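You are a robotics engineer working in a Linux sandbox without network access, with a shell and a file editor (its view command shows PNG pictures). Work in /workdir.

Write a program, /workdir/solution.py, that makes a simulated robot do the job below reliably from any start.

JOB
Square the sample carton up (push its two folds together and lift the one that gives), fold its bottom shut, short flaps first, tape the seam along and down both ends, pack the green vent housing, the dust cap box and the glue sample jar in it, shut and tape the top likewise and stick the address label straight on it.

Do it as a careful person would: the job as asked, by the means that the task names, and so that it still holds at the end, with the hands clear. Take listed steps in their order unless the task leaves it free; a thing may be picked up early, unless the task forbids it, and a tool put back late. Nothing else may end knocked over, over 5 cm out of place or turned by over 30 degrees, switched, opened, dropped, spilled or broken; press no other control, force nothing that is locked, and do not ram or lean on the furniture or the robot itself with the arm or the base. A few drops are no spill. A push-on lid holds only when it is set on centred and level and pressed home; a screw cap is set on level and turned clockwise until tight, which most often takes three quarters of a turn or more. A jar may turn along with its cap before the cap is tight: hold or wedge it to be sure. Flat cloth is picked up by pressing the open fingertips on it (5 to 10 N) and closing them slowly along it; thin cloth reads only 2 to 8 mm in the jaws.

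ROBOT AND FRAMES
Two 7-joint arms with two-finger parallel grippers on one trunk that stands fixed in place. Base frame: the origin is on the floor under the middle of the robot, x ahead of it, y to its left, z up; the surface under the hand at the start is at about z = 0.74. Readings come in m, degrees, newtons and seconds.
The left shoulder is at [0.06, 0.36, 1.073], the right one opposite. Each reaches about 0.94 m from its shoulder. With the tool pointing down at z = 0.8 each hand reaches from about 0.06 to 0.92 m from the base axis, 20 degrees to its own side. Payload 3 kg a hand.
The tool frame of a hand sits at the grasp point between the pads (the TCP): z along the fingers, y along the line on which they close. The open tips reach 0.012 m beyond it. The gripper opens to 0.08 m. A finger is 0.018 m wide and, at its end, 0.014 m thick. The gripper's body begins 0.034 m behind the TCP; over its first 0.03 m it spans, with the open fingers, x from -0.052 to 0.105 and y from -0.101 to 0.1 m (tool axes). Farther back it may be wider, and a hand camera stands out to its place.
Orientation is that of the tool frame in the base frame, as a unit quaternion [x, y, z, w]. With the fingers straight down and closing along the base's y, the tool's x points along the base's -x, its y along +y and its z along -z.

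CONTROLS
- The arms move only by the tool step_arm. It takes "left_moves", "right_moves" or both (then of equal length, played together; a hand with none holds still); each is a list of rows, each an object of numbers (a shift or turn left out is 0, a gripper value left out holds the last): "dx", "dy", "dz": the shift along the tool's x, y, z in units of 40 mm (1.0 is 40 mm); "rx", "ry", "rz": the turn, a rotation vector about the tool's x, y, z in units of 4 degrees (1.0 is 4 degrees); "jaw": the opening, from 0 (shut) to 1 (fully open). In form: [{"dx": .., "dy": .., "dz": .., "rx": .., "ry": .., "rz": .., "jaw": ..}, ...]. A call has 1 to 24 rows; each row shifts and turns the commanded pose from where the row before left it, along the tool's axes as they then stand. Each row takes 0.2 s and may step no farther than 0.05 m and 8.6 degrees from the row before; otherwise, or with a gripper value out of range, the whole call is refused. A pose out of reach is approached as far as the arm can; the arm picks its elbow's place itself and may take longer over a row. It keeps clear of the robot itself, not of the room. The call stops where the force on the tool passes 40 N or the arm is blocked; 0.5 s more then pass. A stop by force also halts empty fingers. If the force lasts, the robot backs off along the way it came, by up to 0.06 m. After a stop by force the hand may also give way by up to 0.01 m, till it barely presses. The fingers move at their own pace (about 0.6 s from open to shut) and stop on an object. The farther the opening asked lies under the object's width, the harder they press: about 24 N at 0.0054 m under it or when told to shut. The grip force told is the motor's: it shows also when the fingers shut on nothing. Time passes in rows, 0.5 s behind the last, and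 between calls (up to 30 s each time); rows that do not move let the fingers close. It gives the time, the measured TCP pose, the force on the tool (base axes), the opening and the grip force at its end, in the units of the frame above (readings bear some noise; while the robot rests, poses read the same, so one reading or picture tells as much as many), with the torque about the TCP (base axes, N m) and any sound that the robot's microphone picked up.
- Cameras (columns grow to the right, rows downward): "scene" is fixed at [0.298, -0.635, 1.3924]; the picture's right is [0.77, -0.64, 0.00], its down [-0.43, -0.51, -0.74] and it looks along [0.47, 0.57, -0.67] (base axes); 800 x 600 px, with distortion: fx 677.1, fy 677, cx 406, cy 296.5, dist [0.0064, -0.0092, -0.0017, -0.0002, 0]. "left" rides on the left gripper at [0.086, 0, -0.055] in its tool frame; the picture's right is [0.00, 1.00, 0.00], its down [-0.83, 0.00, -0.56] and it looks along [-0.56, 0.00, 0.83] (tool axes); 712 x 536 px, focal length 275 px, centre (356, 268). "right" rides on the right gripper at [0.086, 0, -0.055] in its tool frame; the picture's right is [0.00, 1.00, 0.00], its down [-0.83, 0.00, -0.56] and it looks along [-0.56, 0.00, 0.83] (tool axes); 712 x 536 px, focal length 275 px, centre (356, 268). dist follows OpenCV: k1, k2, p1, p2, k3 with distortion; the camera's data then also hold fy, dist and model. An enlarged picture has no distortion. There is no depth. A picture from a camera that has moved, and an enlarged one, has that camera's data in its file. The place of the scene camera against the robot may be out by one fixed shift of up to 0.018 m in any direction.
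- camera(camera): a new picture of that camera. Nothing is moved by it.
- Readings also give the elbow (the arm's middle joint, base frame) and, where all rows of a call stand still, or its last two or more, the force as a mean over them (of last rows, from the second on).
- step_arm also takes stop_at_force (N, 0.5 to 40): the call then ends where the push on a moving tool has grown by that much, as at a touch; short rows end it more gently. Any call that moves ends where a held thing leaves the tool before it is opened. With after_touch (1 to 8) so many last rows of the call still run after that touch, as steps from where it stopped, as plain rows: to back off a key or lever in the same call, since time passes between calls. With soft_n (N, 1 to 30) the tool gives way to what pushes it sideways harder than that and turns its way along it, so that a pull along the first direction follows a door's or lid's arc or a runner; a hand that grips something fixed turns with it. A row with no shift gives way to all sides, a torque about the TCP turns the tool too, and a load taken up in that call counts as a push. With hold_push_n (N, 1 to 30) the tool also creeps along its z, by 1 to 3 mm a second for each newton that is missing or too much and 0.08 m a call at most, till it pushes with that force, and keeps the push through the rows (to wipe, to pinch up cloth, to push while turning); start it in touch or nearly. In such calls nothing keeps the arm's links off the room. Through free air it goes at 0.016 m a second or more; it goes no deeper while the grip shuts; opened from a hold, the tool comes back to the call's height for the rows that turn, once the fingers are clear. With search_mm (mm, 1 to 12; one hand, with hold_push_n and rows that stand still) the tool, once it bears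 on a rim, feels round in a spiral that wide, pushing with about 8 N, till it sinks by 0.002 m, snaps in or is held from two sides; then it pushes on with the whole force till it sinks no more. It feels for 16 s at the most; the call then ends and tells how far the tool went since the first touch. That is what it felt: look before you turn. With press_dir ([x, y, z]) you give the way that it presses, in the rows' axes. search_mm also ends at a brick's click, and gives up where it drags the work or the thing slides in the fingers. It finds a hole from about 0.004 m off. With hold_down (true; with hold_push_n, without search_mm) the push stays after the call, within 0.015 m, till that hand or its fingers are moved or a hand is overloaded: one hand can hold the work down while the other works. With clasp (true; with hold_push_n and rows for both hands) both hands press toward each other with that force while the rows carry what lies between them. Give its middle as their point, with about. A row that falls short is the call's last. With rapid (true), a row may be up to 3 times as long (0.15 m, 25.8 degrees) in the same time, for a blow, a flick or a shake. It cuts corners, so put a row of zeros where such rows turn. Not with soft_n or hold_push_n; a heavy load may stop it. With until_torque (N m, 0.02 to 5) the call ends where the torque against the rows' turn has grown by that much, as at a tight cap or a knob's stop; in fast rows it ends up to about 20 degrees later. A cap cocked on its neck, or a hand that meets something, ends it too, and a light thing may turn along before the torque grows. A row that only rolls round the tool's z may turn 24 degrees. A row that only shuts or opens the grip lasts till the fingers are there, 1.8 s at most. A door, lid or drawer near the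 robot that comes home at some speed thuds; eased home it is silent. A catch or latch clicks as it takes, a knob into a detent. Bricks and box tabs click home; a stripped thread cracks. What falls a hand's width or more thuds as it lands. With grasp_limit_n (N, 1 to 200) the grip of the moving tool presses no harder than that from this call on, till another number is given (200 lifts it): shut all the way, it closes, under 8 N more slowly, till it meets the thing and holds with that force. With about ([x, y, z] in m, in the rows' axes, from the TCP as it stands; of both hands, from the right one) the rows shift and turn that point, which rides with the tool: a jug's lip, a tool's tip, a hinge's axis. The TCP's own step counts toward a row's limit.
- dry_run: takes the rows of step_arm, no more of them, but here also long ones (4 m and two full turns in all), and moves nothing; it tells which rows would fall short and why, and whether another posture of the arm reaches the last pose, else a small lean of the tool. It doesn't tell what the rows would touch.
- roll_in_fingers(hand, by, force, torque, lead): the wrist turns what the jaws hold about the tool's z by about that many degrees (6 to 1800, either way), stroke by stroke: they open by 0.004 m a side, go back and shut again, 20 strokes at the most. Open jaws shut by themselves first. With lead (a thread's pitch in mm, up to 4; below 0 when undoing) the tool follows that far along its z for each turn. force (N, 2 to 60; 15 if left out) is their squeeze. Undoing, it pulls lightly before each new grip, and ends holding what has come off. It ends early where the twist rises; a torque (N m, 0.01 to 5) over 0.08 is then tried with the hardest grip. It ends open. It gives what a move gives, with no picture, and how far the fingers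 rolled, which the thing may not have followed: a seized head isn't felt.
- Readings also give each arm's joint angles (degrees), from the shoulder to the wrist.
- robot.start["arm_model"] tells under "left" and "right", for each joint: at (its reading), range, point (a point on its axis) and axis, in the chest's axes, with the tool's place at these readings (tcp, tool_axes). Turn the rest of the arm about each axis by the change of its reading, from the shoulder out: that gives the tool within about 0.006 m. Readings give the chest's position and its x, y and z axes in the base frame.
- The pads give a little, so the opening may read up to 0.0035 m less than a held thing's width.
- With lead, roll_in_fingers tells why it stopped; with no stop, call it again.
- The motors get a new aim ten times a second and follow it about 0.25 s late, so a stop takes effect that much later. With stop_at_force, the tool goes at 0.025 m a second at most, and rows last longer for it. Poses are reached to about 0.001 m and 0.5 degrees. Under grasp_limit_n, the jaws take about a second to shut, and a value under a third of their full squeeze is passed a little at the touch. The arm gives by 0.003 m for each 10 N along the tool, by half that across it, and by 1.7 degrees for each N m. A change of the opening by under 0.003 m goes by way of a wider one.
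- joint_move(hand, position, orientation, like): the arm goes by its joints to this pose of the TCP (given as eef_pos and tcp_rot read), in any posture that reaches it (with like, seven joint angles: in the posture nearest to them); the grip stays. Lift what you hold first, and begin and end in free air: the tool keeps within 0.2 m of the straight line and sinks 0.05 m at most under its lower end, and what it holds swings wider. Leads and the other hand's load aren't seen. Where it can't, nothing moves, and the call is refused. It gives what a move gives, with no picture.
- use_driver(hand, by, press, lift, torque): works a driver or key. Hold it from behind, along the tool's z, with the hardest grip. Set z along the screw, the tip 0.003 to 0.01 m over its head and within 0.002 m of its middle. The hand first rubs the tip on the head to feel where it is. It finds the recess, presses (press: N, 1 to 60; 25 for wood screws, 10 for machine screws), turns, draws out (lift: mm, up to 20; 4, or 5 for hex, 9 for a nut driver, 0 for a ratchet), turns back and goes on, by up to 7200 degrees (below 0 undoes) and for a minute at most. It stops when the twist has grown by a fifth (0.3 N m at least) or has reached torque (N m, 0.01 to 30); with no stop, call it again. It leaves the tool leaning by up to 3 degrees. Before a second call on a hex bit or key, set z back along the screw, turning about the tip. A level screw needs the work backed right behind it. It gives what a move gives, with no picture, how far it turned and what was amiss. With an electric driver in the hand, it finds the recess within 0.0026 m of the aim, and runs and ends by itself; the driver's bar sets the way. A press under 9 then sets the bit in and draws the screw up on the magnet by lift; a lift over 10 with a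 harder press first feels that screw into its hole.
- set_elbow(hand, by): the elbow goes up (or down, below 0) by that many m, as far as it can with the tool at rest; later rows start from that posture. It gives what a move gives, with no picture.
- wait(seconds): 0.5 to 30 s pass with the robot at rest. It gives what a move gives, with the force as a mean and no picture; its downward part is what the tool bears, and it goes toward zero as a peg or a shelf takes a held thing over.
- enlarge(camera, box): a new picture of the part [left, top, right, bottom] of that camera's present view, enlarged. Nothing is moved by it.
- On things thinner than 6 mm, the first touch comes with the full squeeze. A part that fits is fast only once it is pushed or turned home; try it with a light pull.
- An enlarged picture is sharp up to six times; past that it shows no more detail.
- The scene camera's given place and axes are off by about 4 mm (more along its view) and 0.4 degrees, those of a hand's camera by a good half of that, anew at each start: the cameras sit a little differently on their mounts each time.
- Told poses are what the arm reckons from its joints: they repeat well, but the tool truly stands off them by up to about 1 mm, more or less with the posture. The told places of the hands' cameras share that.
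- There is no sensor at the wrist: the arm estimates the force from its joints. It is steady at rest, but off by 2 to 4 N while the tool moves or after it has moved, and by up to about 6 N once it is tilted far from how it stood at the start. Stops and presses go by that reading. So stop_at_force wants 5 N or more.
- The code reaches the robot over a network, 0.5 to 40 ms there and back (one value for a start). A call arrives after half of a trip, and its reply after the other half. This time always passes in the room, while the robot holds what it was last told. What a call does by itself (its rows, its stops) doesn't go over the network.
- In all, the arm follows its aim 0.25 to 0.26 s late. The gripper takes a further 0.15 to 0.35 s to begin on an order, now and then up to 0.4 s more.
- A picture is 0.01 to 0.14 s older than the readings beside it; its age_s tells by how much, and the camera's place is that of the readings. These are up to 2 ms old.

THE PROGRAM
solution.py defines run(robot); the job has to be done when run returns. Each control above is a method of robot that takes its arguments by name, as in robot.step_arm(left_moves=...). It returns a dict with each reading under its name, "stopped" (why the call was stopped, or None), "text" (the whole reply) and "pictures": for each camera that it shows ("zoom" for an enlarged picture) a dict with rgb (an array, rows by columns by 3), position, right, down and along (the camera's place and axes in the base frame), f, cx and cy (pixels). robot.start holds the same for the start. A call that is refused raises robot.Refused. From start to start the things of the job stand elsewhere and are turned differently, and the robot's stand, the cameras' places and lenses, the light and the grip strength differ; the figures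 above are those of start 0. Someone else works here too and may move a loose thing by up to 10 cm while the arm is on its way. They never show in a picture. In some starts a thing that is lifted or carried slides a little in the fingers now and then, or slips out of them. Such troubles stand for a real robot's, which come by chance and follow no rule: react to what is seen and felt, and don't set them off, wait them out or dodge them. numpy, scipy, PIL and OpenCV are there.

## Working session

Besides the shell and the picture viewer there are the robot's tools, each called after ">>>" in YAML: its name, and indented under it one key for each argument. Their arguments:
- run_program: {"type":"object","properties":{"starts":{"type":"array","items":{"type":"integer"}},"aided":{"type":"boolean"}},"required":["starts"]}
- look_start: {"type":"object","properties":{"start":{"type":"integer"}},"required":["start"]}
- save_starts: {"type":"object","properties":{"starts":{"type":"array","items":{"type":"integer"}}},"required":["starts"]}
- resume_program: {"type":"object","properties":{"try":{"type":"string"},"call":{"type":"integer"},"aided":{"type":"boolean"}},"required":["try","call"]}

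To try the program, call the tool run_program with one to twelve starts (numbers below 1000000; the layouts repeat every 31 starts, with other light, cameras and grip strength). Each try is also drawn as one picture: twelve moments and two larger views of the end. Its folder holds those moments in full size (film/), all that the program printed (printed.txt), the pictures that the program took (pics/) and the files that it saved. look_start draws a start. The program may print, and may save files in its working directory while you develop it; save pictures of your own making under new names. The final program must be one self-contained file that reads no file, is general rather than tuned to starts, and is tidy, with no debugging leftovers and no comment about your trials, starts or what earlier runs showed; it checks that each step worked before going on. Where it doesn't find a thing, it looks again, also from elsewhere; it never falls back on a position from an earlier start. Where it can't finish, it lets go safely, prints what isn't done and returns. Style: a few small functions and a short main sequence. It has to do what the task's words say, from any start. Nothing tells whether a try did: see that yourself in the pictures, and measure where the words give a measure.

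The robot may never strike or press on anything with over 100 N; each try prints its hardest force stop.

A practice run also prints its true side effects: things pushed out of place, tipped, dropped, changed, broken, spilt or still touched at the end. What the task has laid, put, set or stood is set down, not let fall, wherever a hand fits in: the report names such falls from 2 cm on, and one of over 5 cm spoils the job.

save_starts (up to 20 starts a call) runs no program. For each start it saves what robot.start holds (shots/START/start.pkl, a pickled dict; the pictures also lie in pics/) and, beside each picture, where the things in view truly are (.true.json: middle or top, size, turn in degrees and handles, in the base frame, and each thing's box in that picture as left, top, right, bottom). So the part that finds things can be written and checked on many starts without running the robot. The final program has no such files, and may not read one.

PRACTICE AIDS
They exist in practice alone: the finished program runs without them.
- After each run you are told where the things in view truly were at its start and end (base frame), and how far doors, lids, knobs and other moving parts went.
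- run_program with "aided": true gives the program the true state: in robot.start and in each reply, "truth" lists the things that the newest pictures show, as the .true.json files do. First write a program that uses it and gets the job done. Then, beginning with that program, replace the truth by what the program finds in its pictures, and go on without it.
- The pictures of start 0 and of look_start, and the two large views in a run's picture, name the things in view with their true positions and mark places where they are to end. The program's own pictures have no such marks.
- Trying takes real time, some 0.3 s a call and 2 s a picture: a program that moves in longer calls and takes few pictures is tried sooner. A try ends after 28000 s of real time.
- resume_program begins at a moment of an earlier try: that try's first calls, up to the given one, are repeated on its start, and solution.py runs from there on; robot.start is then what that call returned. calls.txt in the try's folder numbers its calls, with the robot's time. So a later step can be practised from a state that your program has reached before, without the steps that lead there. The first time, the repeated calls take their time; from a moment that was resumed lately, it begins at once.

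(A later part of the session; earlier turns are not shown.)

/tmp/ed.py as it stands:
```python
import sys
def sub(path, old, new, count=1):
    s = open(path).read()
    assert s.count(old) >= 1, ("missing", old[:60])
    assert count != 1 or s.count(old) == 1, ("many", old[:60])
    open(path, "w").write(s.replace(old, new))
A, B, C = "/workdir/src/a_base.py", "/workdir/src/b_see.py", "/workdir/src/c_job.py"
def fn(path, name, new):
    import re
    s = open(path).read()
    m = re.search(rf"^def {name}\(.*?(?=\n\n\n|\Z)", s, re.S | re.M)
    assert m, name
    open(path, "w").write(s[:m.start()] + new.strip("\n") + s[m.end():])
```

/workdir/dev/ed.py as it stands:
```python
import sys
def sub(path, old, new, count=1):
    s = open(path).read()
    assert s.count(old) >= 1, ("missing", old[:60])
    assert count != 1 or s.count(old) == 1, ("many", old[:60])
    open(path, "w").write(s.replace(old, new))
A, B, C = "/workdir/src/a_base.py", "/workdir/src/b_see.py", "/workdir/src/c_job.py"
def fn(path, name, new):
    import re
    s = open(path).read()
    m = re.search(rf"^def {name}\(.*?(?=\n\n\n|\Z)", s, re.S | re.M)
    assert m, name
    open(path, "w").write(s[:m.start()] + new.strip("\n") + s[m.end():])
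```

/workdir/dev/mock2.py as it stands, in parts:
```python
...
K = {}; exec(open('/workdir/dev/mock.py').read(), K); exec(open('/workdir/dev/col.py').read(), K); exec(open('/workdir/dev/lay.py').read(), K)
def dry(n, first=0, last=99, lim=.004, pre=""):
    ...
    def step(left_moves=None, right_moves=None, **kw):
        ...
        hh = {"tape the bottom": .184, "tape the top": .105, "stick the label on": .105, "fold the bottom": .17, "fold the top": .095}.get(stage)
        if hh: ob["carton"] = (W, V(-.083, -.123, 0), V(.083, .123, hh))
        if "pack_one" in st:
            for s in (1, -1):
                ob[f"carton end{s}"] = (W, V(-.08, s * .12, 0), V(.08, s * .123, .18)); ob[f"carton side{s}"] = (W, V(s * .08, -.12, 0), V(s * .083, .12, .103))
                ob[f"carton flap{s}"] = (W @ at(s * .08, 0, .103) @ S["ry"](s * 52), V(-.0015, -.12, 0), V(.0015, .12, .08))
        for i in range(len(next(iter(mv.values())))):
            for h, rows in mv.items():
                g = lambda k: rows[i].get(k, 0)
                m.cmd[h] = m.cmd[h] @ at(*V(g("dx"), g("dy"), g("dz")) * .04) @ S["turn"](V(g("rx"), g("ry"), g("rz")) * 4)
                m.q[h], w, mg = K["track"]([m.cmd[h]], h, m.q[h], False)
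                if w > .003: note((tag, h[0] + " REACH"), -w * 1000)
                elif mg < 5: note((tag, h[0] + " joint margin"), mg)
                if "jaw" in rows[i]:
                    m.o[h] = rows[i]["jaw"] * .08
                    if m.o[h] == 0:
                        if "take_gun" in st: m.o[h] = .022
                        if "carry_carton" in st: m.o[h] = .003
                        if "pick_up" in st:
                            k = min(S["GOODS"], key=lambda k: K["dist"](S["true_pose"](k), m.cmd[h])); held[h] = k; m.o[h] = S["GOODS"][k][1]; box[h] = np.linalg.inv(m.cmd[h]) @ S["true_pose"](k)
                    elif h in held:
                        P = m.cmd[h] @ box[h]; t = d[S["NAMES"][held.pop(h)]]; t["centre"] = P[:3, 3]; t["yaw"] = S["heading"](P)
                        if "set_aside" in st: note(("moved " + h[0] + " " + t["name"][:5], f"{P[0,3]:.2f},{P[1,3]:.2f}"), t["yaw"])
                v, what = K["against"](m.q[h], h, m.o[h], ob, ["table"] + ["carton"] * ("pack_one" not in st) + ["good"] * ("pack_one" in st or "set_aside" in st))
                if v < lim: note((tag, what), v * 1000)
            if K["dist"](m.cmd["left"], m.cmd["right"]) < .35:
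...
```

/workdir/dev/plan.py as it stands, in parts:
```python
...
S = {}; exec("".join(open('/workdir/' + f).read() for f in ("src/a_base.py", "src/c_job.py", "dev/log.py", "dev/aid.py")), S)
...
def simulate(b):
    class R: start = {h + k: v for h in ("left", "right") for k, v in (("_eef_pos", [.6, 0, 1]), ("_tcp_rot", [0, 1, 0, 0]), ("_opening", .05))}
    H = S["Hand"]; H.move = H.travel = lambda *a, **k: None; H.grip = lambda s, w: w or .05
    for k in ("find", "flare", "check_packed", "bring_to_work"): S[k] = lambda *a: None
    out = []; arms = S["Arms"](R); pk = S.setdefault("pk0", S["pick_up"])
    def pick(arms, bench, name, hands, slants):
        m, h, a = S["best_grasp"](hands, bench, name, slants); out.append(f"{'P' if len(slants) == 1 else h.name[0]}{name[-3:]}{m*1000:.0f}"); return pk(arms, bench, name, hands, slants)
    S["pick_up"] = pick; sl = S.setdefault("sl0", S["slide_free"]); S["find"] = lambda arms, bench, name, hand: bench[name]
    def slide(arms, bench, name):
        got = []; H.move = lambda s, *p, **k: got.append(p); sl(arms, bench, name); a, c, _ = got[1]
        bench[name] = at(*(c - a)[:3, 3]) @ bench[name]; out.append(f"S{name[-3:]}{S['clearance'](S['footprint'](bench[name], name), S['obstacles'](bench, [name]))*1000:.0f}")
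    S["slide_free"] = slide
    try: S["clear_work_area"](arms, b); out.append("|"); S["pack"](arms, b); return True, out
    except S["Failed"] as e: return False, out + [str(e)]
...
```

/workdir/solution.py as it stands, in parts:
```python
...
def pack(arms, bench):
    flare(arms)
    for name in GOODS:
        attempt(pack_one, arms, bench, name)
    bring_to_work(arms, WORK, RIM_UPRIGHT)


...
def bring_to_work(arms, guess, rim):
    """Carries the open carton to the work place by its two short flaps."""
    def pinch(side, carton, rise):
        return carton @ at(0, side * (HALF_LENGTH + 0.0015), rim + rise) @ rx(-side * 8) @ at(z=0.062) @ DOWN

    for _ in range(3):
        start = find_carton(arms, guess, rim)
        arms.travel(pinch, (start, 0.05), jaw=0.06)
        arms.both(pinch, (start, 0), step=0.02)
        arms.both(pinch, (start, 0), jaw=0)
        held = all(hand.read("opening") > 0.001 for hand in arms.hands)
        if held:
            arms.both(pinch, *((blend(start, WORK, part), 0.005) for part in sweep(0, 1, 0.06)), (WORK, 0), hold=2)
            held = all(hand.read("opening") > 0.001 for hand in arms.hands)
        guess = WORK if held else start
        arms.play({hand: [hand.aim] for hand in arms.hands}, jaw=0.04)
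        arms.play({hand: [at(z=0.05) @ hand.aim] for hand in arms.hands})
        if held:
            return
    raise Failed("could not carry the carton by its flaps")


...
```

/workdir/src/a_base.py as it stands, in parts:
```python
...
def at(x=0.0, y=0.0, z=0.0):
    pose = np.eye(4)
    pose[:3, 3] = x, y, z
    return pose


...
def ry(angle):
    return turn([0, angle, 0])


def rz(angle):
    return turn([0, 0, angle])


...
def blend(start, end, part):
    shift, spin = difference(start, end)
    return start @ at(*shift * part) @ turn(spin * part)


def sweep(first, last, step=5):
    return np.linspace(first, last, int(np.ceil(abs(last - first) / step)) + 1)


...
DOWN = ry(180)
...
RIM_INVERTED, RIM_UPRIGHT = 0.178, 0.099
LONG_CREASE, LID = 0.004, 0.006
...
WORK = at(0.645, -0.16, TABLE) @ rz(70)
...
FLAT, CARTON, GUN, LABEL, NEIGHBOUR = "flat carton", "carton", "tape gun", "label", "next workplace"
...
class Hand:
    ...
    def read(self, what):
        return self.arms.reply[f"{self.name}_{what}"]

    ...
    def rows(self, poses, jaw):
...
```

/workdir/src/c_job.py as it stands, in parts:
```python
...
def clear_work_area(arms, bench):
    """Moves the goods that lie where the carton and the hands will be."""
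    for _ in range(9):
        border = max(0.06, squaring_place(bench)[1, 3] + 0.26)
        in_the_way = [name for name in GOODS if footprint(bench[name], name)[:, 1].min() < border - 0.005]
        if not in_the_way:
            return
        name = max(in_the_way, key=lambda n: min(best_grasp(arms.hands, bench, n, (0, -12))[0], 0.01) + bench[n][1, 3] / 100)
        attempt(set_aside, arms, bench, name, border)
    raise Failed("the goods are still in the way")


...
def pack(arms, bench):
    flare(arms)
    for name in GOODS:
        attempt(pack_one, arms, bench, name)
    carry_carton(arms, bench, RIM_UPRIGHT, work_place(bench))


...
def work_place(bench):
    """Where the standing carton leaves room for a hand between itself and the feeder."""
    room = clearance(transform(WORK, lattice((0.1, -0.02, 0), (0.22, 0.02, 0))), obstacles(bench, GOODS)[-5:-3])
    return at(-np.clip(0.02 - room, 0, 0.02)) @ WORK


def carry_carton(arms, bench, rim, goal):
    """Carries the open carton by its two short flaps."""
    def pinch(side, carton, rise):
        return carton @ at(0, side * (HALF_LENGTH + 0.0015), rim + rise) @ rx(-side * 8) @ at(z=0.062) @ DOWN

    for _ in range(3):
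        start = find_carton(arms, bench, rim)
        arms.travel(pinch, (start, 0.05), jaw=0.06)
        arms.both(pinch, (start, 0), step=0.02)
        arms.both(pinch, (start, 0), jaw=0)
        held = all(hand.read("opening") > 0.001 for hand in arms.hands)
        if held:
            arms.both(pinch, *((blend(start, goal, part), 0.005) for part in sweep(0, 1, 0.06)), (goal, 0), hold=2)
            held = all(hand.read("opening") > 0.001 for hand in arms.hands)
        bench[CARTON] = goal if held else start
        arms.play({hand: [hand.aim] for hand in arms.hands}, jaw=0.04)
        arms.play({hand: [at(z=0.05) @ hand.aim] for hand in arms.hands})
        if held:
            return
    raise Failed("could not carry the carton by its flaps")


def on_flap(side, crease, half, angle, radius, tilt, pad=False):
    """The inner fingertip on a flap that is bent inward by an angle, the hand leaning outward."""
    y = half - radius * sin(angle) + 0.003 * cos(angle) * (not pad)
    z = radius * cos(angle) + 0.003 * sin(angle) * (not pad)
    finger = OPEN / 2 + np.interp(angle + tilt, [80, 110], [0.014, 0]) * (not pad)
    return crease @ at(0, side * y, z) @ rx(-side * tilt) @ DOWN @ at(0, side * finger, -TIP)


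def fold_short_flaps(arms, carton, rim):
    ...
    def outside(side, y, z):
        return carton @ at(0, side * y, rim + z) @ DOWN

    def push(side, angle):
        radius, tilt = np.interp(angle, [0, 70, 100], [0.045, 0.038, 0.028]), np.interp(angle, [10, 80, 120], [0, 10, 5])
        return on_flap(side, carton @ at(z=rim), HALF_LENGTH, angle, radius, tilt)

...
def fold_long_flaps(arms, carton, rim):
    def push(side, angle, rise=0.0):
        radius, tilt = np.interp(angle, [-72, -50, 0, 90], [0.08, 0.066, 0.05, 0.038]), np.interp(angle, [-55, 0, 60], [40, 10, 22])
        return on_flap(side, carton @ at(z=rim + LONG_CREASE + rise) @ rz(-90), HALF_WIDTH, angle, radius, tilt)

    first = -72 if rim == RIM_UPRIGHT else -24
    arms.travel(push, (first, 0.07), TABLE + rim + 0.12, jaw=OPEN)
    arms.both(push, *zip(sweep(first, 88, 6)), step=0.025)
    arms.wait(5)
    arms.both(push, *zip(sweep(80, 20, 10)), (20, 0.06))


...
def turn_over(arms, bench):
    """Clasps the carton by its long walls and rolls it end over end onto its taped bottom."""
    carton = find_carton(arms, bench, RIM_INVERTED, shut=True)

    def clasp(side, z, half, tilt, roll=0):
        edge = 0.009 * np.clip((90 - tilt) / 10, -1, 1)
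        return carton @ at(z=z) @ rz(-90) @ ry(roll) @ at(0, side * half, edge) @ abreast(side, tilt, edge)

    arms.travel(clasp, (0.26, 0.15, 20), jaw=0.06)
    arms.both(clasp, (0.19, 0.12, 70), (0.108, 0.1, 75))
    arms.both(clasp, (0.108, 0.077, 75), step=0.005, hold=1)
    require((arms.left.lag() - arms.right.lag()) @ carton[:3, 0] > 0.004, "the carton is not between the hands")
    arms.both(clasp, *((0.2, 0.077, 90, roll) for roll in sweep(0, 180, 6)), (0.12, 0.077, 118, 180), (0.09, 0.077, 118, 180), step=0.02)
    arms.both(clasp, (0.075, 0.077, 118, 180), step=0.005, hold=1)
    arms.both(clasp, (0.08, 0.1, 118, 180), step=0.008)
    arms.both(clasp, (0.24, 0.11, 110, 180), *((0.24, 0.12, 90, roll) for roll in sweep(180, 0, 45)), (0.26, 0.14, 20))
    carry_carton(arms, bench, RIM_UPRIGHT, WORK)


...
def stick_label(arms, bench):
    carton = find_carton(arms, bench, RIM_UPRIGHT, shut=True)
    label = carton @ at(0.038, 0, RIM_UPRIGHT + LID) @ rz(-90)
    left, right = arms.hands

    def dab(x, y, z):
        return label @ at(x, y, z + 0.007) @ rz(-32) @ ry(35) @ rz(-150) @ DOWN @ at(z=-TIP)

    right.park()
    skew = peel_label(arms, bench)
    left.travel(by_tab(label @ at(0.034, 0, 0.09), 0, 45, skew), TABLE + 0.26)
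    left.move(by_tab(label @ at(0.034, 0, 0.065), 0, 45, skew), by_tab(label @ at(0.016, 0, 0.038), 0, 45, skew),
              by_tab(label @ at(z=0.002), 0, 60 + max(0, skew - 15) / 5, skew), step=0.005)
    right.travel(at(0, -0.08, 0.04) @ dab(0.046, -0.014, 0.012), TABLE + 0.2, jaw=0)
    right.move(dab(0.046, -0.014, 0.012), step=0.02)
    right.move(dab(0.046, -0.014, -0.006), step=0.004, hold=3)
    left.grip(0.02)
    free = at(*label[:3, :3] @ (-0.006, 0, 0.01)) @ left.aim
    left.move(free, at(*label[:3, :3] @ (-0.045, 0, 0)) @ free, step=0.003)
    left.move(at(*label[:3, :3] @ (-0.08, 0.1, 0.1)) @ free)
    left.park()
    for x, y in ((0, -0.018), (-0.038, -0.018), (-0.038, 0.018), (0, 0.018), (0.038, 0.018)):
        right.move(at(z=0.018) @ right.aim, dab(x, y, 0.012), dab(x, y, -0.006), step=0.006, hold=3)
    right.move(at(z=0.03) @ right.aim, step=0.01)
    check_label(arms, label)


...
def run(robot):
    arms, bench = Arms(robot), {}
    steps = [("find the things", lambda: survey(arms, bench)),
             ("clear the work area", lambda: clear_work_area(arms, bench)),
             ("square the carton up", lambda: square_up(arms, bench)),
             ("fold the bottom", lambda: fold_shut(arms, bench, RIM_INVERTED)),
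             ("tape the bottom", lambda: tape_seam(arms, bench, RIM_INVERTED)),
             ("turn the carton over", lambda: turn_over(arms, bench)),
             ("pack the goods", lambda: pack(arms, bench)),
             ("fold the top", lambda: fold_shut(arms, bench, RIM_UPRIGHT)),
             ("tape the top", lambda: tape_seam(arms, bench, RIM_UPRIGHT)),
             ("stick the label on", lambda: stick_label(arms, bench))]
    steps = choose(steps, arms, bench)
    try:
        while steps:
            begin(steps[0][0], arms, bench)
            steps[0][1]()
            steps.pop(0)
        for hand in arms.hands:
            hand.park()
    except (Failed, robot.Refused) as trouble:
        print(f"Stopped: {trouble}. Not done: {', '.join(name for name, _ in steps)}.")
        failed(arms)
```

```bash
cd /workdir && python3 - <<'EOF'
exec(open('/workdir/dev/ed.py').read())
fn(C,'work_place','')
sub(C,', work_place(bench))',')',2)
sub(C,'RIM_UPRIGHT, WORK)','RIM_UPRIGHT)')
sub(C,'''def carry_carton(arms, bench, rim, goal):
    """Carries the open carton by its two short flaps."""''','''def bring_to_work(arms, bench, rim):
    """Carries the open carton to the work place by its two short flaps."""''')
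sub(C,'blend(start, goal, part), 0.005) for part in sweep(0, 1, 0.06)), (goal, 0)','blend(start, WORK, part), 0.005) for part in sweep(0, 1, 0.06)), (WORK, 0)')
sub(C,'goal if held','WORK if held')
sub(C,'carry_carton(','bring_to_work(',3)
sub(C,'return carton @ at(z=z) @ rz(-90) @ ry(roll)','return carton @ at(0, 0.018, z) @ rz(-90) @ ry(roll)')
sub(C,'''(0.26, 0.14, 20))
''','''(0.26, 0.14, 20))
    bench[CARTON] = carton @ at(0, 0.036)
''')
sub(C,'on_flap(side, carton @ at(z=rim + LONG_CREASE + rise)','on_flap(side, carton @ at(0, shift, rim + LONG_CREASE + rise)')
sub(C,'    first = -72 if rim == RIM_UPRIGHT else -24\n','    first, shift = (-72, 0.03) if rim == RIM_UPRIGHT else (-24, 0)\n')
s=open(C).read().replace('\n\n\n\n\n','\n\n\n').replace('\n\n\n\n','\n\n\n'); open(C,'w').write(s)
P='/workdir/dev/mock2.py'
sub(P,'"carry_carton"','"bring_to_work"')
sub(P,'''                g = lambda k: rows[i].get(k, 0)
''','''                g = lambda k: rows[i].get(k, 0); was = m.cmd[h]
''')
sub(P,'''                m.q[h], w, mg =''','''                if "slide_free" in st and max(was[2, 3], m.cmd[h][2, 3]) < .795:
                    k = min(S["GOODS"], key=lambda k: K["dist"](S["true_pose"](k), was)); t = d[S["NAMES"][k]]; t["centre"] = t["centre"] + (m.cmd[h] - was)[:3, 3] * (1, 1, 0); ob.pop("good " + k[:3], 0)
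                m.q[h], w, mg =''')
sub('/workdir/dev/plan.py','out.append("|");','out.append("|"); b[S["CARTON"]] = S["WORK"];')
EOF
sed -i 's/break_open.\*l.cam-table/l.cam-table -8/' mo2; ./mo2 1 9 "[20,8,14]";  python3 dev/plan.py "[0,1,2,3,4,5,7,8,9,10,11,12,14,15,16,17,20,21,22,23,26,27,28,30]" | tr '\n' ';'; cat dev/lab.py
```

```text
squan up break_open<square_up l.cam-good ven 20:-4
squan up overbend<square_up l.cam-good ven 20:-4
squan up upend<square_up r joint margin 20:1
turnover travel<bring_to_work l REACH 20:-17 8:-17 14:-17
turnover travel<bring_to_work l joint margin 20:0 8:0 14:0
sticl on stick_label<<lambda> HANDS bar-blk 20:4 8:-5 14:4
sticl on stick_label<<lambda> r.bar-carton 20:-1 8:-1 14:-1
fold top fold_long_flaps<fold_shut l.bar-feeder 8:-9
sticl on grip<stick_label HANDS bar-blk 8:4
0 ling20 ljar20 | Ping20 Pbox20 Pjar20;1 ling20 ljar20 | Ping19 Pbox20 Pjar20;2 ling15 ljar20 | Ping20 Pbox20 Pjar20;3 ling20 | Ping9 Pbox12 Pjar20;4 ljar20 | Ping20 Pbox11 Pjar20;5 lbox20 ljar20 | Ping18 Pbox20 Pjar20;7 lbox20 ling19 ljar20 | Ping20 Pbox20 Pjar19;8 ling20 ljar18 | Ping20 Pbox19 Pjar20;9 ljar20 | Ping20 Pbox20 Pjar20;10 ljar19 ling20 | Ping9 Pbox20 Pjar20;11 ljar20 lbox19 ling14 | Ping20 Pbox20 Pjar20;12 ling20 lbox20 | Ping19 Pbox20 Pjar19;14 ling20 | Ping20 Sbox52 lbox19 Pbox20 Pjar20;15 ling20 lbox20 | Ping19 Pbox20 Pjar20;16 lbox20 ling15 ljar20 | Ping18 Pbox20 Pjar20;17 ling20 rjar10 | Ping16 Pbox20 Pjar20;20 ljar20 Sing91 ling17 | Ping20 Pbox18 Pjar20;21 ling20 ljar20 | Ping20 Sbox40 lbox15 Pbox20 Pjar20;22 ljar19 ling20 | Ping20 Sbox83 lbox14 Pbox20 Pjar20;23 ling20 ljar20 | Ping20 Pbox20 Pjar20;26 ling20 rbox20 | Ping20 Pbox20 Pjar17;27 ljar20 | Ping20 lbox9 Pbox20 Pjar20;28 ling20 ljar20 | Ping20 Sbox41 lbox20 Pbox20 Pjar20;30 ling20 ljar20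 | Ping18 Pbox20 Pjar20;moves 56 bad 0;import sys; sys.path.insert(0,'/workdir/dev')
from mock2 import K, np
S={}; exec(open('/workdir/src/a_base.py').read()+open('/workdir/src/c_job.py').read(), S); at,rz,W,V=S['at'],S['rz'],S['WORK'],K['V']
seen=set()
def go(q,ps,h='left'):
    cur=K['frames'](q,h)[-1]; P=[]
    for p in ps:
        sh,r=S['difference'](cur,p); k=int(max(np.linalg.norm(sh)/.045,np.linalg.norm(r)/8)+1); P+=[S['blend'](cur,p,(i+1)/k) for i in range(k)]; cur=p
    return K['track'](P,h,q,False)
for n in range(31):
    l=K['layout'](n)['address label']; key=(tuple(l['centre']),l['yaw'])
    if key in seen: continue
    seen.add(key); L0=at(*l['centre'][:2],.74)@rz(l['yaw']+90); L=L0@at(z=.075)
    ob=dict(table=(at(.54,0,.74),V(0,-1,-.04),V(.7,1,0)), feeder=(L0,V(-.033,-.06,0),V(.085,.06,.075)), carton=(W,V(-.083,-.123,0),V(.083,.123,.105)))
    out=[]
    for skew in (-20,0,15,30,45):
        g=S['by_tab'](L,0,35,skew); a=at(*L[:3,:3]@(-.006,0,-.01))@g; b=at(*L[:3,:3]@(-.028,0,.006))@a
        q,_,_=go(np.radians([5,3,3,123,0,54,8.]),[at(.6,.2,1.0)@rz(-30)@S['DOWN'], at(z=.16)@b])
        cl,mg,w=9,99,0
        for p in (b,a,g,S['by_tab'](L,0,50,skew),S['by_tab'](L,.12,50,skew)):
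            q,ww,m=go(q,[p]); mg=min(mg,m); w=max(w,ww); c=K['against'](q,'left',.04,ob,['feeder'])
            if c[0]<cl: cl,what=c
        out.append(f"{skew}:{cl*1000:.0f}{what.split('-')[1][0]}/m{mg:.0f}"+(f"!{w*1000:.0f}" if w>.003 else ""))
    print(n,'%.2f %.2f %.0f'%(*l['centre'][:2],l['yaw']+90),*out)
```

```bash
cd /workdir && python3 - <<'EOF'
exec(open('/workdir/dev/ed.py').read())
sub(C,'on_flap(side, carton @ at(0, shift, rim + LONG_CREASE + rise)','on_flap(side, carton @ at(z=rim + LONG_CREASE + rise)')
sub(C,'    first, shift = (-72, 0.03) if rim == RIM_UPRIGHT else (-24, 0)\n','    first = -72 if rim == RIM_UPRIGHT else -24\n')
sub(C,'[-55, 0, 60], [40, 10, 22]','[-48, 0, 60], [33, 10, 22]')
sub(C,'[1, 3] + 0.26)','[1, 3] + 0.27)')
sub(C,'@ rz(-32) @ ry(35) @ rz(-150) @ DOWN','@ rz(D1) @ ry(D2) @ rz(D3) @ DOWN')
EOF
export OMP_NUM_THREADS=1; ./mo2 7 7 "[20,8]"; ./mo2 5 5 "[20]" >/dev/null; tail -9 /tmp/log.txt | head -5 | sed -E 's/ e[-0-9,]+ F[-0-9,]+ o[0-9.]+//g; s/\|.*//'; for d in "-32,35,-150" "-32,35,-130" "-32,35,-170" "-15,38,-165" "-32,42,-150" "-15,35,-140"; do echo "== $d"; PRE="D1,D2,D3=$d" ./mo2 9 9 "[2,7,8,12]" | sed 's/sticl on //; s/<<lambda>//'; grep -h "r.cam-carton" /tmp/m1.txt | head -1; done
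```

```text
fold top fold_long_flaps<fold_shut l.fing-label 20:-2
fold top fold_long_flaps<fold_shut l.bar-feeder 8:3
#13 32s travel<find_carton L[558,-34,1117] q(30,6,7,108,9,52,-33) R[558,-261,1117] q(-12,-14,18,129,21,58,-70) 
#16 37s travel<bring_to_work L[489,-103,950] q(62,20,-15,114,2,40,117) R[733,-192,950] q(2,37,15,82,-5,68,-54) 
#17 38s bring_to_work<turn_over L[489,-103,900] q(77,27,-31,114,17,36,108) R[733,-192,900] q(2,41,14,84,-5,63,-54) 
#18 39s bring_to_work<turn_over L[489,-103,900] q(82,29,-35,114,21,36,105) R[733,-192,900] q(3,41,13,84,-5,63,-54) 
#19 44s bring_to_work<turn_over L[523,-115,900] q(100,51,-63,104,54,52,86) R[767,-205,900] q(4,47,10,73,-3,68,-57) 
== -32,35,-150
travel<peel_label l.bar-carton 2:3
peel_label<stick_label l.fing-feeder 2:3 7:4
stick_label l.bar-carton 2:-4 7:1
stick_label r.bar-carton 2:-1 7:-1 8:-1 12:-1
grip<stick_label l.bar-carton 2:3 7:4
stick_label HANDS bar-blk 7:-8 8:-5 12:6
grip<stick_label HANDS bar-blk 7:1 8:4
   sticl on stick_label<<lambda> r.cam-carton -12
== -32,35,-130
travel<peel_label l.bar-carton 2:3
peel_label<stick_label l.fing-feeder 2:3 7:4
stick_label l.bar-carton 2:-4 7:1
stick_label HANDS bar-bar 2:-13 12:4
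stick_label r.bar-carton 2:-14 7:-14 8:-14 12:-14
grip<stick_label l.bar-carton 2:3 7:4
grip<stick_label HANDS bar-bar 2:-12 12:8
stick_label HANDS bar-blk 7:4
== -32,35,-170
travel<peel_label l.bar-carton 2:3
peel_label<stick_label l.fing-feeder 2:3 7:4
stick_label l.bar-carton 2:-4 7:1
grip<stick_label l.bar-carton 2:3 7:4
stick_label HANDS bar-blk 7:-5 8:-5 12:6
grip<stick_label HANDS bar-blk 7:1 8:6
   sticl on stick_label<<lambda> r.cam-carton -16
== -15,38,-165
travel<peel_label l.bar-carton 2:3
peel_label<stick_label l.fing-feeder 2:3 7:4
stick_label l.bar-carton 2:-4 7:1
stick_label HANDS bar-bar 2:8
grip<stick_label l.bar-carton 2:3 7:4
stick_label HANDS bar-blk 7:0 8:2
   sticl on stick_label<<lambda> r.cam-carton -22
== -32,42,-150
travel<peel_label l.bar-carton 2:3
peel_label<stick_label l.fing-feeder 2:3 7:4
stick_label l.bar-carton 2:-4 7:1
stick_label r.bar-carton 2:-11 7:-11 8:-11 12:-11
grip<stick_label l.bar-carton 2:3 7:4
stick_label HANDS bar-blk 7:-1 8:2
   sticl on stick_label<<lambda> r.cam-carton -26
== -15,35,-140
travel<peel_label l.bar-carton 2:3
peel_label<stick_label l.fing-feeder 2:3 7:4
stick_label l.bar-carton 2:-4 7:1
stick_label HANDS bar-bar 2:-13 8:7 12:4
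stick_label r.bar-carton 2:-8 7:-8 8:-8 12:-8
grip<stick_label l.bar-carton 2:3 7:4
grip<stick_label HANDS bar-bar 2:-9
stick_label HANDS bar-blk 7:0 8:4
grip<stick_label HANDS bar-blk 7:7
```

```bash
cd /workdir && python3 - <<'EOF'
exec(open('/workdir/dev/ed.py').read())
sub(C,'@ rz(D1) @ ry(D2) @ rz(D3) @ DOWN','@ rz(-30) @ ry(34) @ rz(-150) @ DOWN')
sub(C,'label = carton @ at(0.038, 0, RIM_UPRIGHT + LID)','label = carton @ at(0.038, 0.024, RIM_UPRIGHT + LID)')
sub(C,'0, 60 + max(0, skew - 15) / 5, skew)','0, 57 + skew / 10, skew)')
sub(C,'@ at(z=0.062) @ DOWN','@ at(z=0.062) @ DOWN @ rz(90 + 90 * side)')
sub(C,'return carton @ at(0, side * y, rim + z) @ DOWN','return carton @ at(0, side * y, rim + z) @ DOWN @ rz(90 + 90 * side)')
sub(C,'HALF_LENGTH, angle, radius, tilt)','HALF_LENGTH, angle, radius, tilt) @ rz(90 + 90 * side)')
EOF
./mo2 9 9 "[2,7,8,12,15,20]" | sed 's/sticl on //; s/<<lambda>//'; ./mo2 1 8 "[20,3]"; ./mk aid
```

```text
travel<peel_label l.bar-carton 2:3
peel_label<stick_label l.fing-feeder 2:3 7:4
stick_label l.bar-carton 2:3
stick_label HANDS bar-bar 2:7
stick_label HANDS bar-blk 7:2 8:4 15:4 20:8
squan up upend<square_up r joint margin 20:1
fold top fold_long_flaps<fold_shut l.fing-label 20:-2
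```

>>> run_program:
  starts: [45,51,65]
  aided: true

```text
start 45: the program ran to its end; ended at 223 s after 91 calls; force stops 0; side effects: lab carton back bottom is still touched; lab carton front bottom is still touched; lab gun is still touched; picture: runs/060_start45/film.png
truly, at the start (base frame, m): sample carton middle [0.664, -0.089, 0.742], turned -83.0 degrees; green vent housing middle [0.681, 0.118, 0.755], turned 88.0 degrees; sample carton inside top [0.619, -0.095, 0.823], turned -83.0 degrees; dust cap box middle [0.737, 0.254, 0.758], turned -112.0 degrees; glue sample jar middle [0.632, 0.301, 0.762], turned 67.0 degrees; address label middle [0.86, 0.194, 0.815], turned -66.0 degrees; sample carton back bottom flap middle [0.593, -0.259, 0.751], turned to 0.0 degrees (shut 90.0, open 0.0); sample carton back wall middle [0.683, -0.248, 0.751], turned to 178.0 degrees (shut 90.0, open 0.0); sample carton right bottom flap middle [0.602, -0.299, 0.745], turned to -0.0 degrees (shut 90.0, open 0.0); sample carton front bottom flap middle [0.573, -0.101, 0.742], turned to 0.0 degrees (shut 90.0, open 0.0); sample carton right wall middle [0.689, -0.288, 0.745], turned to 2.0 degrees (shut 90.0, open 0.0); sample carton left bottom flap middle [0.572, -0.06, 0.748], turned to 0.0 degrees (shut 90.0, open 0.0); sample carton left wall middle [0.659, -0.049, 0.748], turned to 2.0 degrees (shut 90.0, open 0.0); sample carton back top flap middle [0.774, -0.237, 0.751], turned to 0.0 degrees (shut 90.0, open 0.0); sample carton right top flap middle [0.775, -0.277, 0.745], turned to -0.0 degrees (shut 90.0, open 0.0); sample carton front top flap middle [0.754, -0.078, 0.742], turned to 0.0 degrees (shut 90.0, open 0.0)
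truly, at the end (base frame, m): sample carton middle [0.615, -0.237, 0.871], turned -19.0 degrees; green vent housing middle [0.604, 0.192, 0.755], turned 90.0 degrees; sample carton inside top [0.642, -0.16, 0.916], turned -19.0 degrees; dust cap box middle [0.737, 0.254, 0.758], turned -112.0 degrees; glue sample jar middle [0.632, 0.301, 0.762], turned 67.0 degrees; address label middle [0.86, 0.194, 0.815], turned -66.0 degrees; sample carton left bottom flap middle [0.567, -0.134, 0.918], turned to 90.1 degrees (shut 90.0, open 0.0); red tape gun middle [0.817, -0.227, 1.063], turned -66.0 degrees; sample carton front bottom flap middle [0.628, -0.199, 0.922], turned to 90.3 degrees (shut 90.0, open 0.0); sample carton back bottom flap middle [0.659, -0.122, 0.922], turned to 90.3 degrees (shut 90.0, open 0.0); sample carton left wall middle [0.529, -0.12, 0.871], turned to 88.8 degrees (shut 90.0, open 0.0); sample carton back wall middle [0.672, -0.084, 0.871], turned to 91.2 degrees (shut 90.0, open 0.0); sample carton right bottom flap middle [0.72, -0.187, 0.918], turned to 90.3 degrees (shut 90.0, open 0.0); sample carton left top flap middle [0.529, -0.12, 0.784], turned to 0.0 degrees (shut 90.0, open 0.0); sample carton front top flap middle [0.615, -0.236, 0.78], turned to 1.2 degrees (shut 90.0, open 0.0); sample carton right wall middle [0.759, -0.201, 0.871], turned to 88.8 degrees (shut 90.0, open 0.0)
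truly, parts that move: sample carton back bottom flap turns from 90 (shut) to 0 (open) degrees: 0 at the start, 0 to 90.3 on the way, 90.3 at the end; sample carton back wall turns from 90 (shut) to 0 (open) degrees: 178 at the start, 47.8 to 178 on the way, 91.2 at the end; sample carton right bottom flap turns from 90 (shut) to 0 (open) degrees: -0 at the start, -7.7 to 149.5 on the way, 90.3 at the end; sample carton front bottom flap turns from 90 (shut) to 0 (open) degrees: 0 at the start, 0 to 90.3 on the way, 90.3 at the end; sample carton right wall turns from 90 (shut) to 0 (open) degrees: 2 at the start, 2 to 132.2 on the way, 88.8 at the end; sample carton left bottom flap turns from 90 (shut) to 0 (open) degrees: 0 at the start, -7.4 to 143.2 on the way, 90.1 at the end; sample carton left wall turns from 90 (shut) to 0 (open) degrees: 2 at the start, 2 to 132.2 on the way, 88.8 at the end; sample carton back top flap turns from 90 (shut) to 0 (open) degrees: 0 at the start, 0 to 1.4 on the way, 0.5 at the end
Stopped: the tape does not take. Not done: tape the bottom, turn the carton over, pack the goods, fold the top, tape the top, stick the label on.

start 51: the program ran to its end; ended at 83 s after 45 calls; force stops 1, the hardest at 40 N; side effects: lab carton right is still touched; lab carton back is still touched; lab carton left is still touched; picture: runs/060_start51/film.png
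truly, at the start (base frame, m): sample carton middle [0.686, -0.203, 0.742], turned -56.0 degrees; green vent housing middle [0.629, 0.038, 0.755], turned -83.0 degrees; sample carton inside top [0.648, -0.227, 0.823], turned -56.0 degrees; dust cap box middle [0.776, 0.229, 0.758], turned -166.0 degrees; glue sample jar middle [0.708, 0.016, 0.762], turned -12.0 degrees; address label middle [0.79, 0.048, 0.815], turned -91.0 degrees; label feeder middle [0.816, 0.047, 0.777], turned -91.0 degrees; sample carton left bottom flap middle [0.591, -0.218, 0.748], turned to 0.0 degrees (shut 90.0, open 0.0); sample carton front bottom flap middle [0.61, -0.253, 0.742], turned to 0.0 degrees (shut 90.0, open 0.0); sample carton left wall middle [0.664, -0.169, 0.748], turned to 2.0 degrees (shut 90.0, open 0.0); sample carton back bottom flap middle [0.698, -0.387, 0.751], turned to 0.0 degrees (shut 90.0, open 0.0); sample carton left top flap middle [0.736, -0.121, 0.748], turned to 0.0 degrees (shut 90.0, open 0.0); sample carton right bottom flap middle [0.723, -0.418, 0.745], turned to -0.0 degrees (shut 90.0, open 0.0)
truly, at the end (base frame, m): sample carton middle [0.613, -0.142, 0.745], turned -88.0 degrees; green vent housing middle [0.652, 0.192, 0.755], turned -120.0 degrees; dust cap box middle [0.776, 0.229, 0.758], turned -166.0 degrees; glue sample jar middle [0.604, 0.287, 0.762], turned 90.0 degrees; address label middle [0.79, 0.048, 0.815], turned -91.0 degrees; sample carton left wall middle [0.612, -0.088, 0.793], turned to 34.1 degrees (shut 90.0, open 0.0); sample carton right wall middle [0.621, -0.33, 0.791], turned to 34.1 degrees (shut 90.0, open 0.0); sample carton left top flap middle [0.699, -0.084, 0.792], turned to 0.0 degrees (shut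 90.0, open 0.0); sample carton left bottom flap middle [0.524, -0.091, 0.794], turned to 0.0 degrees (shut 90.0, open 0.0); sample carton right bottom flap middle [0.533, -0.333, 0.791], turned to -0.0 degrees (shut 90.0, open 0.0); sample carton right top flap middle [0.708, -0.326, 0.79], turned to -0.0 degrees (shut 90.0, open 0.0); sample carton back wall middle [0.619, -0.275, 0.839], turned to 145.9 degrees (shut 90.0, open 0.0); sample carton back bottom flap middle [0.528, -0.278, 0.839], turned to 0.0 degrees (shut 90.0, open 0.0); sample carton back top flap middle [0.71, -0.271, 0.838], turned to 0.0 degrees (shut 90.0, open 0.0); sample carton front top flap middle [0.705, -0.139, 0.744], turned to 0.2 degrees (shut 90.0, open 0.0); sample carton front bottom flap middle [0.522, -0.146, 0.746], turned to 0.1 degrees (shut 90.0, open 0.0)
truly, parts that move: sample carton left bottom flap turns from 90 (shut) to 0 (open) degrees: 0 at the start, 0 to 0 on the way, 0 at the end; sample carton front bottom flap turns from 90 (shut) to 0 (open) degrees: 0 at the start, 0 to 0.1 on the way, 0.1 at the end; sample carton left wall turns from 90 (shut) to 0 (open) degrees: 2 at the start, 2 to 34.1 on the way, 34.1 at the end; sample carton back bottom flap turns from 90 (shut) to 0 (open) degrees: 0 at the start, 0 to 0 on the way, 0 at the end; sample carton left top flap turns from 90 (shut) to 0 (open) degrees: 0 at the start, 0 to 0 on the way, 0 at the end; sample carton right bottom flap turns from 90 (shut) to 0 (open) degrees: -0 at the start, -0 to -0 on the way, -0 at the end; sample carton back wall turns from 90 (shut) to 0 (open) degrees: 178 at the start, 145.9 to 178 on the way, 145.9 at the end; sample carton back top flap turns from 90 (shut)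 to 0 (open) degrees: 0 at the start, 0 to 0 on the way, 0 at the end
Stopped: stopped in row 4 (left hand): the force on the tool passed its limit at 40 N (the readings are from after the stop); the commanded pose is now the measured one. Not done: square the carton up, fold the bottom, tape the bottom, turn the carton over, pack the goods, fold the top, tape the top, stick the label on.

start 65: the program ran to its end; ended at 69 s after 41 calls; force stops 0; side effects: lab carton back top is still touched; picture: runs/060_start65/film.png
truly, at the start (base frame, m): sample carton middle [0.674, -0.219, 0.742], turned -83.0 degrees; green vent housing middle [0.757, -0.021, 0.755], turned -141.0 degrees; sample carton inside top [0.629, -0.224, 0.823], turned -83.0 degrees; dust cap box middle [0.732, 0.163, 0.758], turned -107.0 degrees; glue sample jar middle [0.613, 0.22, 0.762], turned 107.0 degrees; address label middle [0.915, 0.064, 0.815], turned -96.0 degrees; sample carton front bottom flap middle [0.583, -0.23, 0.742], turned to 0.0 degrees (shut 90.0, open 0.0); sample carton left bottom flap middle [0.582, -0.189, 0.748], turned to 0.0 degrees (shut 90.0, open 0.0); sample carton back bottom flap middle [0.602, -0.388, 0.751], turned to 0.0 degrees (shut 90.0, open 0.0); sample carton right bottom flap middle [0.61, -0.428, 0.745], turned to -0.0 degrees (shut 90.0, open 0.0); sample carton left wall middle [0.669, -0.179, 0.748], turned to 2.0 degrees (shut 90.0, open 0.0); sample carton back wall middle [0.692, -0.378, 0.751], turned to 178.0 degrees (shut 90.0, open 0.0); sample carton right wall middle [0.697, -0.418, 0.745], turned to 2.0 degrees (shut 90.0, open 0.0); sample carton left top flap middle [0.756, -0.169, 0.748],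 turned to 0.0 degrees (shut 90.0, open 0.0); sample carton front top flap middle [0.764, -0.208, 0.742], turned to 0.0 degrees (shut 90.0, open 0.0); sample carton back top flap middle [0.783, -0.367, 0.751], turned to 0.0 degrees (shut 90.0, open 0.0)
truly, at the end (base frame, m): green vent housing middle [0.82, 0.24, 0.755], turned 180.0 degrees; dust cap box middle [0.732, 0.163, 0.758], turned -107.0 degrees; glue sample jar middle [0.613, 0.22, 0.762], turned 107.0 degrees; address label middle [0.915, 0.064, 0.815], turned -96.0 degrees; sample carton back top flap middle [0.598, -0.385, 0.751], turned to 0.6 degrees (shut 90.0, open 0.0); sample carton front top flap middle [0.654, -0.236, 0.742], turned to 0.1 degrees (shut 90.0, open 0.0); sample carton right top flap middle [0.58, -0.421, 0.744], turned to -0.1 degrees (shut 90.0, open 0.0); sample carton left top flap middle [0.664, -0.197, 0.748], turned to 0.0 degrees (shut 90.0, open 0.0); sample carton back wall middle [0.512, -0.353, 0.751], turned to 178.0 degrees (shut 90.0, open 0.0); sample carton right wall middle [0.498, -0.391, 0.745], turned to 2.0 degrees (shut 90.0, open 0.0); sample carton left wall middle [0.582, -0.166, 0.748], turned to 2.0 degrees (shut 90.0, open 0.0); sample carton back bottom flap middle [0.427, -0.321, 0.751], turned to 0.0 degrees (shut 90.0, open 0.0); sample carton front bottom flap middle [0.483, -0.171, 0.742], turned to 0.0 degrees (shut 90.0, open 0.0); sample carton right bottom flap middle [0.416, -0.36, 0.745], turned to -0.0 degrees (shut 90.0, open 0.0); sample carton left bottom flap middle [0.5, -0.135, 0.748], turned to 0.0 degrees (shut 90.0, open 0.0); leaflet middle [1.026, -0.248, 0.873], turned -83.0 degrees
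truly, parts that move: sample carton front bottom flap turns from 90 (shut) to 0 (open) degrees: 0 at the start, 0 to 0 on the way, 0 at the end; sample carton left bottom flap turns from 90 (shut) to 0 (open) degrees: 0 at the start, 0 to 0 on the way, 0 at the end; sample carton back bottom flap turns from 90 (shut) to 0 (open) degrees: 0 at the start, 0 to 0 on the way, 0 at the end; sample carton right bottom flap turns from 90 (shut) to 0 (open) degrees: -0 at the start, -0 to -0 on the way, -0 at the end; sample carton left wall turns from 90 (shut) to 0 (open) degrees: 2 at the start, 2 to 2 on the way, 2 at the end; sample carton back wall turns from 90 (shut) to 0 (open) degrees: 178 at the start, 178 to 178 on the way, 178 at the end; sample carton right wall turns from 90 (shut) to 0 (open) degrees: 2 at the start, 2 to 2 on the way, 2 at the end; sample carton left top flap turns from 90 (shut) to 0 (open) degrees: 0 at the start, 0 to 0 on the way, 0 at the end
Stopped: the flat carton does not slide into place. Not done: square the carton up, fold the bottom, tape the bottom, turn the carton over, pack the goods, fold the top, tape the top, stick the label on.
```

```bash
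cd /workdir; D=runs/060_start45 ./lg 79 91 | sed 's/ len.*//; s/ R\[[^]]*\]//'; echo; D=runs/060_start51 ./lg 36 45 | sed 's/ b[-0-9?,]* t.*//'; echo; D=runs/060_start65 ./lg 19 41 | sed 's/ b[-0-9?,]* t.*//' | grep -v "travel.*,10[0-9][0-9]\]"
```

```text
#79 196s tape_far_end e-1,0,0 F-2,-1,-1 o22.1 aim -160.0,-58.0 felt [-159.3  -57.7] rot -0.01
#80 198s tape_far_end e-1,1,0 F-2,0,-2 o22.1 aim -146.0,-58.0 felt [-144.8  -57.8] rot -0.07
#81 200s tape_far_end e1,0,0 F1,0,-2 o22.1 aim -131.0,-58.0 felt [-135.2  -58. ] rot -1.01
#82 202s tape_far_end e1,-1,1 F3,-2,-1 o25.7 aim -130.2,-58.0 felt [-101.4  -51.3] rot -1.81
#83 205s tape_far_end e2,-2,0 F5,-3,-3 o26.0 aim -130.2,-4.0 felt [-98.1   2.7] rot -1.90
#84 207s tape_far_end e0,0,0 F-1,0,-3 o22.1 aim -134.2,-4.0 felt [-134.9   -4. ] rot -0.20
#85 209s tape_far_end e0,0,0 F-2,0,0 o22.1 aim -146.0,-4.0 felt [-145.6   -3.9] rot 0.19
#86 211s tape_far_end e-1,0,0 F-1,-1,-2 o22.1 aim -146.0,-58.0 felt [-145.6  -58. ] rot -0.11
#87 213s tape_far_end e1,-1,0 F0,-1,-2 o22.1 aim -131.0,-58.0 felt [-135.3  -58.5] rot -0.94
#88 216s tape_far_end e3,-4,0 F4,-4,-3 o29.9 aim -130.3,-58.0 felt [-73.6 -40.9] rot -2.39
#89 219s tape_far_end e3,-3,0 F4,-4,-3 o30.7 aim -130.3,-4.0 felt [-69.2  14.9] rot -2.54
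#90 222s tape_far_end e1,-1,-1 F-2,-1,-2 o22.1 aim -134.3,-4.0 felt [-135.2   -4.9] rot 0.00
#91 223s tape_far_end e1,-1,0 F-2,1,-1 o22.1 aim -146.0,-4.0 felt [-147.7   -4.4] rot -0.04
FAILED ['tape_seam', 'tape_far_end'] the tape does not take

#37 62s travel R[749,-293,774] e1,1,0 F0,0,1 | c[686,-203,742 -56 0] w2
#38 64s drag_into_place R[748,-294,765] e1,0,6 F-1,1,13 | c[686,-203,742 -56 0] w2
#39 68s drag_into_place R[618,-266,765] e3,-1,6 F6,-1,11 | c[615,-157,742 -88 0] w2
#40 70s travel R[588,-236,995] e0,-1,0 F0,1,1 | c[614,-156,742 -88 0] w2
#42 75s travel L[607,-17,769] e-2,1,-3 F-1,0,-1 o49.5 R[626,-464,777] e1,-1,0 F0,0,0 o50.0 | c[614,-156,742 -88 0] w2
#43 79s break_open L[611,-11,754] e2,7,1 F-2,15,3 o49.6 R[624,-432,765] e1,-9,2 F1,-18,0 o50.0 | c[615,-141,742 -88 0] w4
#44 82s break_open L[609,-11,754] e0,5,-1 F0,9,-1 o49.5 R[623,-415,830] e0,-4,2 F1,-7,2 o50.0 | c[614,-143,742 -88 0] w29
   ! 45 break_open stopped in row 4 (left hand): the force on the tool passed its limit at 40 N (the readings are from after the stop); the commanded pose is now the measured one
#45 83s break_open L[609,-10,754] e0,0,0 F0,2,-2 o49.5 R[624,-405,848] e0,0,0 F0,-2,1 o50.0 | c[613,-142,745 -88 0] w34
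FAILED ['square_up', 'break_open', 'both', '_play', 'play', 'require'] stopped in row 4 (left hand): the force on the tool passed its limit at 40 N (the readings are from after the stop); the commanded pose is now the measured one

#21 32s travel R[686,-329,774] e-1,-1,0 F1,0,-1 |  w2
#22 34s drag_into_place R[687,-329,765] e0,-1,6 F-2,-2,14 |  w2
#23 38s drag_into_place R[648,-330,765] e3,0,6 F7,-1,8 |  w2
#24 41s travel R[619,-300,996] e0,0,1 F2,-1,0 |  w2
   ! not seen flat carton
#27 43s travel R[687,-330,774] e0,-1,0 F1,-1,0 |  w2
#28 44s drag_into_place R[688,-328,765] e0,0,6 F-5,-1,14 |  w2
#29 48s drag_into_place R[648,-330,765] e3,0,6 F5,0,12 |  w2
#30 51s travel R[618,-301,995] e-1,-1,0 F1,2,0 |  w2
   ! not seen flat carton
#33 53s travel R[688,-329,774] e0,-1,0 F0,-1,0 |  w2
#34 55s drag_into_place R[688,-328,764] e0,0,5 F-1,1,11 |  w2
#35 59s drag_into_place R[648,-330,764] e3,0,5 F7,-1,10 |  w2
#36 61s travel R[616,-300,994] e-2,0,-1 F0,0,0 |  w2
   ! not seen flat carton
#39 63s travel R[688,-329,775] e1,0,1 F1,0,2 |  w2
#40 65s drag_into_place R[687,-328,764] e0,0,5 F-1,0,13 |  w2
#41 69s drag_into_place R[647,-330,764] e2,0,5 F7,-1,10 |  w2
FAILED ['square_up', 'drag_into_place'] the flat carton does not slide into place
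```

```bash
cd /workdir && ls runs/060_start45 runs/060_start45/film | tr '\n' ' '; python3 -c "
import cv2; im=cv2.imread('runs/060_start45/film.png'); print(im.shape); h=im.shape[0]; cv2.imwrite('v/m.jpg', im[int(h*.6):])"
```

```text
runs/060_start45: aims.pkl calls.txt film film.png log.txt looks.pkl pics printed.txt solution.py  runs/060_start45/film: 00_0s.png 01_20s.png 02_31s.png 03_51s.png 04_62s.png 05_86s.png 06_103s.png 07_124s.png 08_147s.png 09_175s.png 10_196s.png 11_223s.png (1000, 1280, 3)
```

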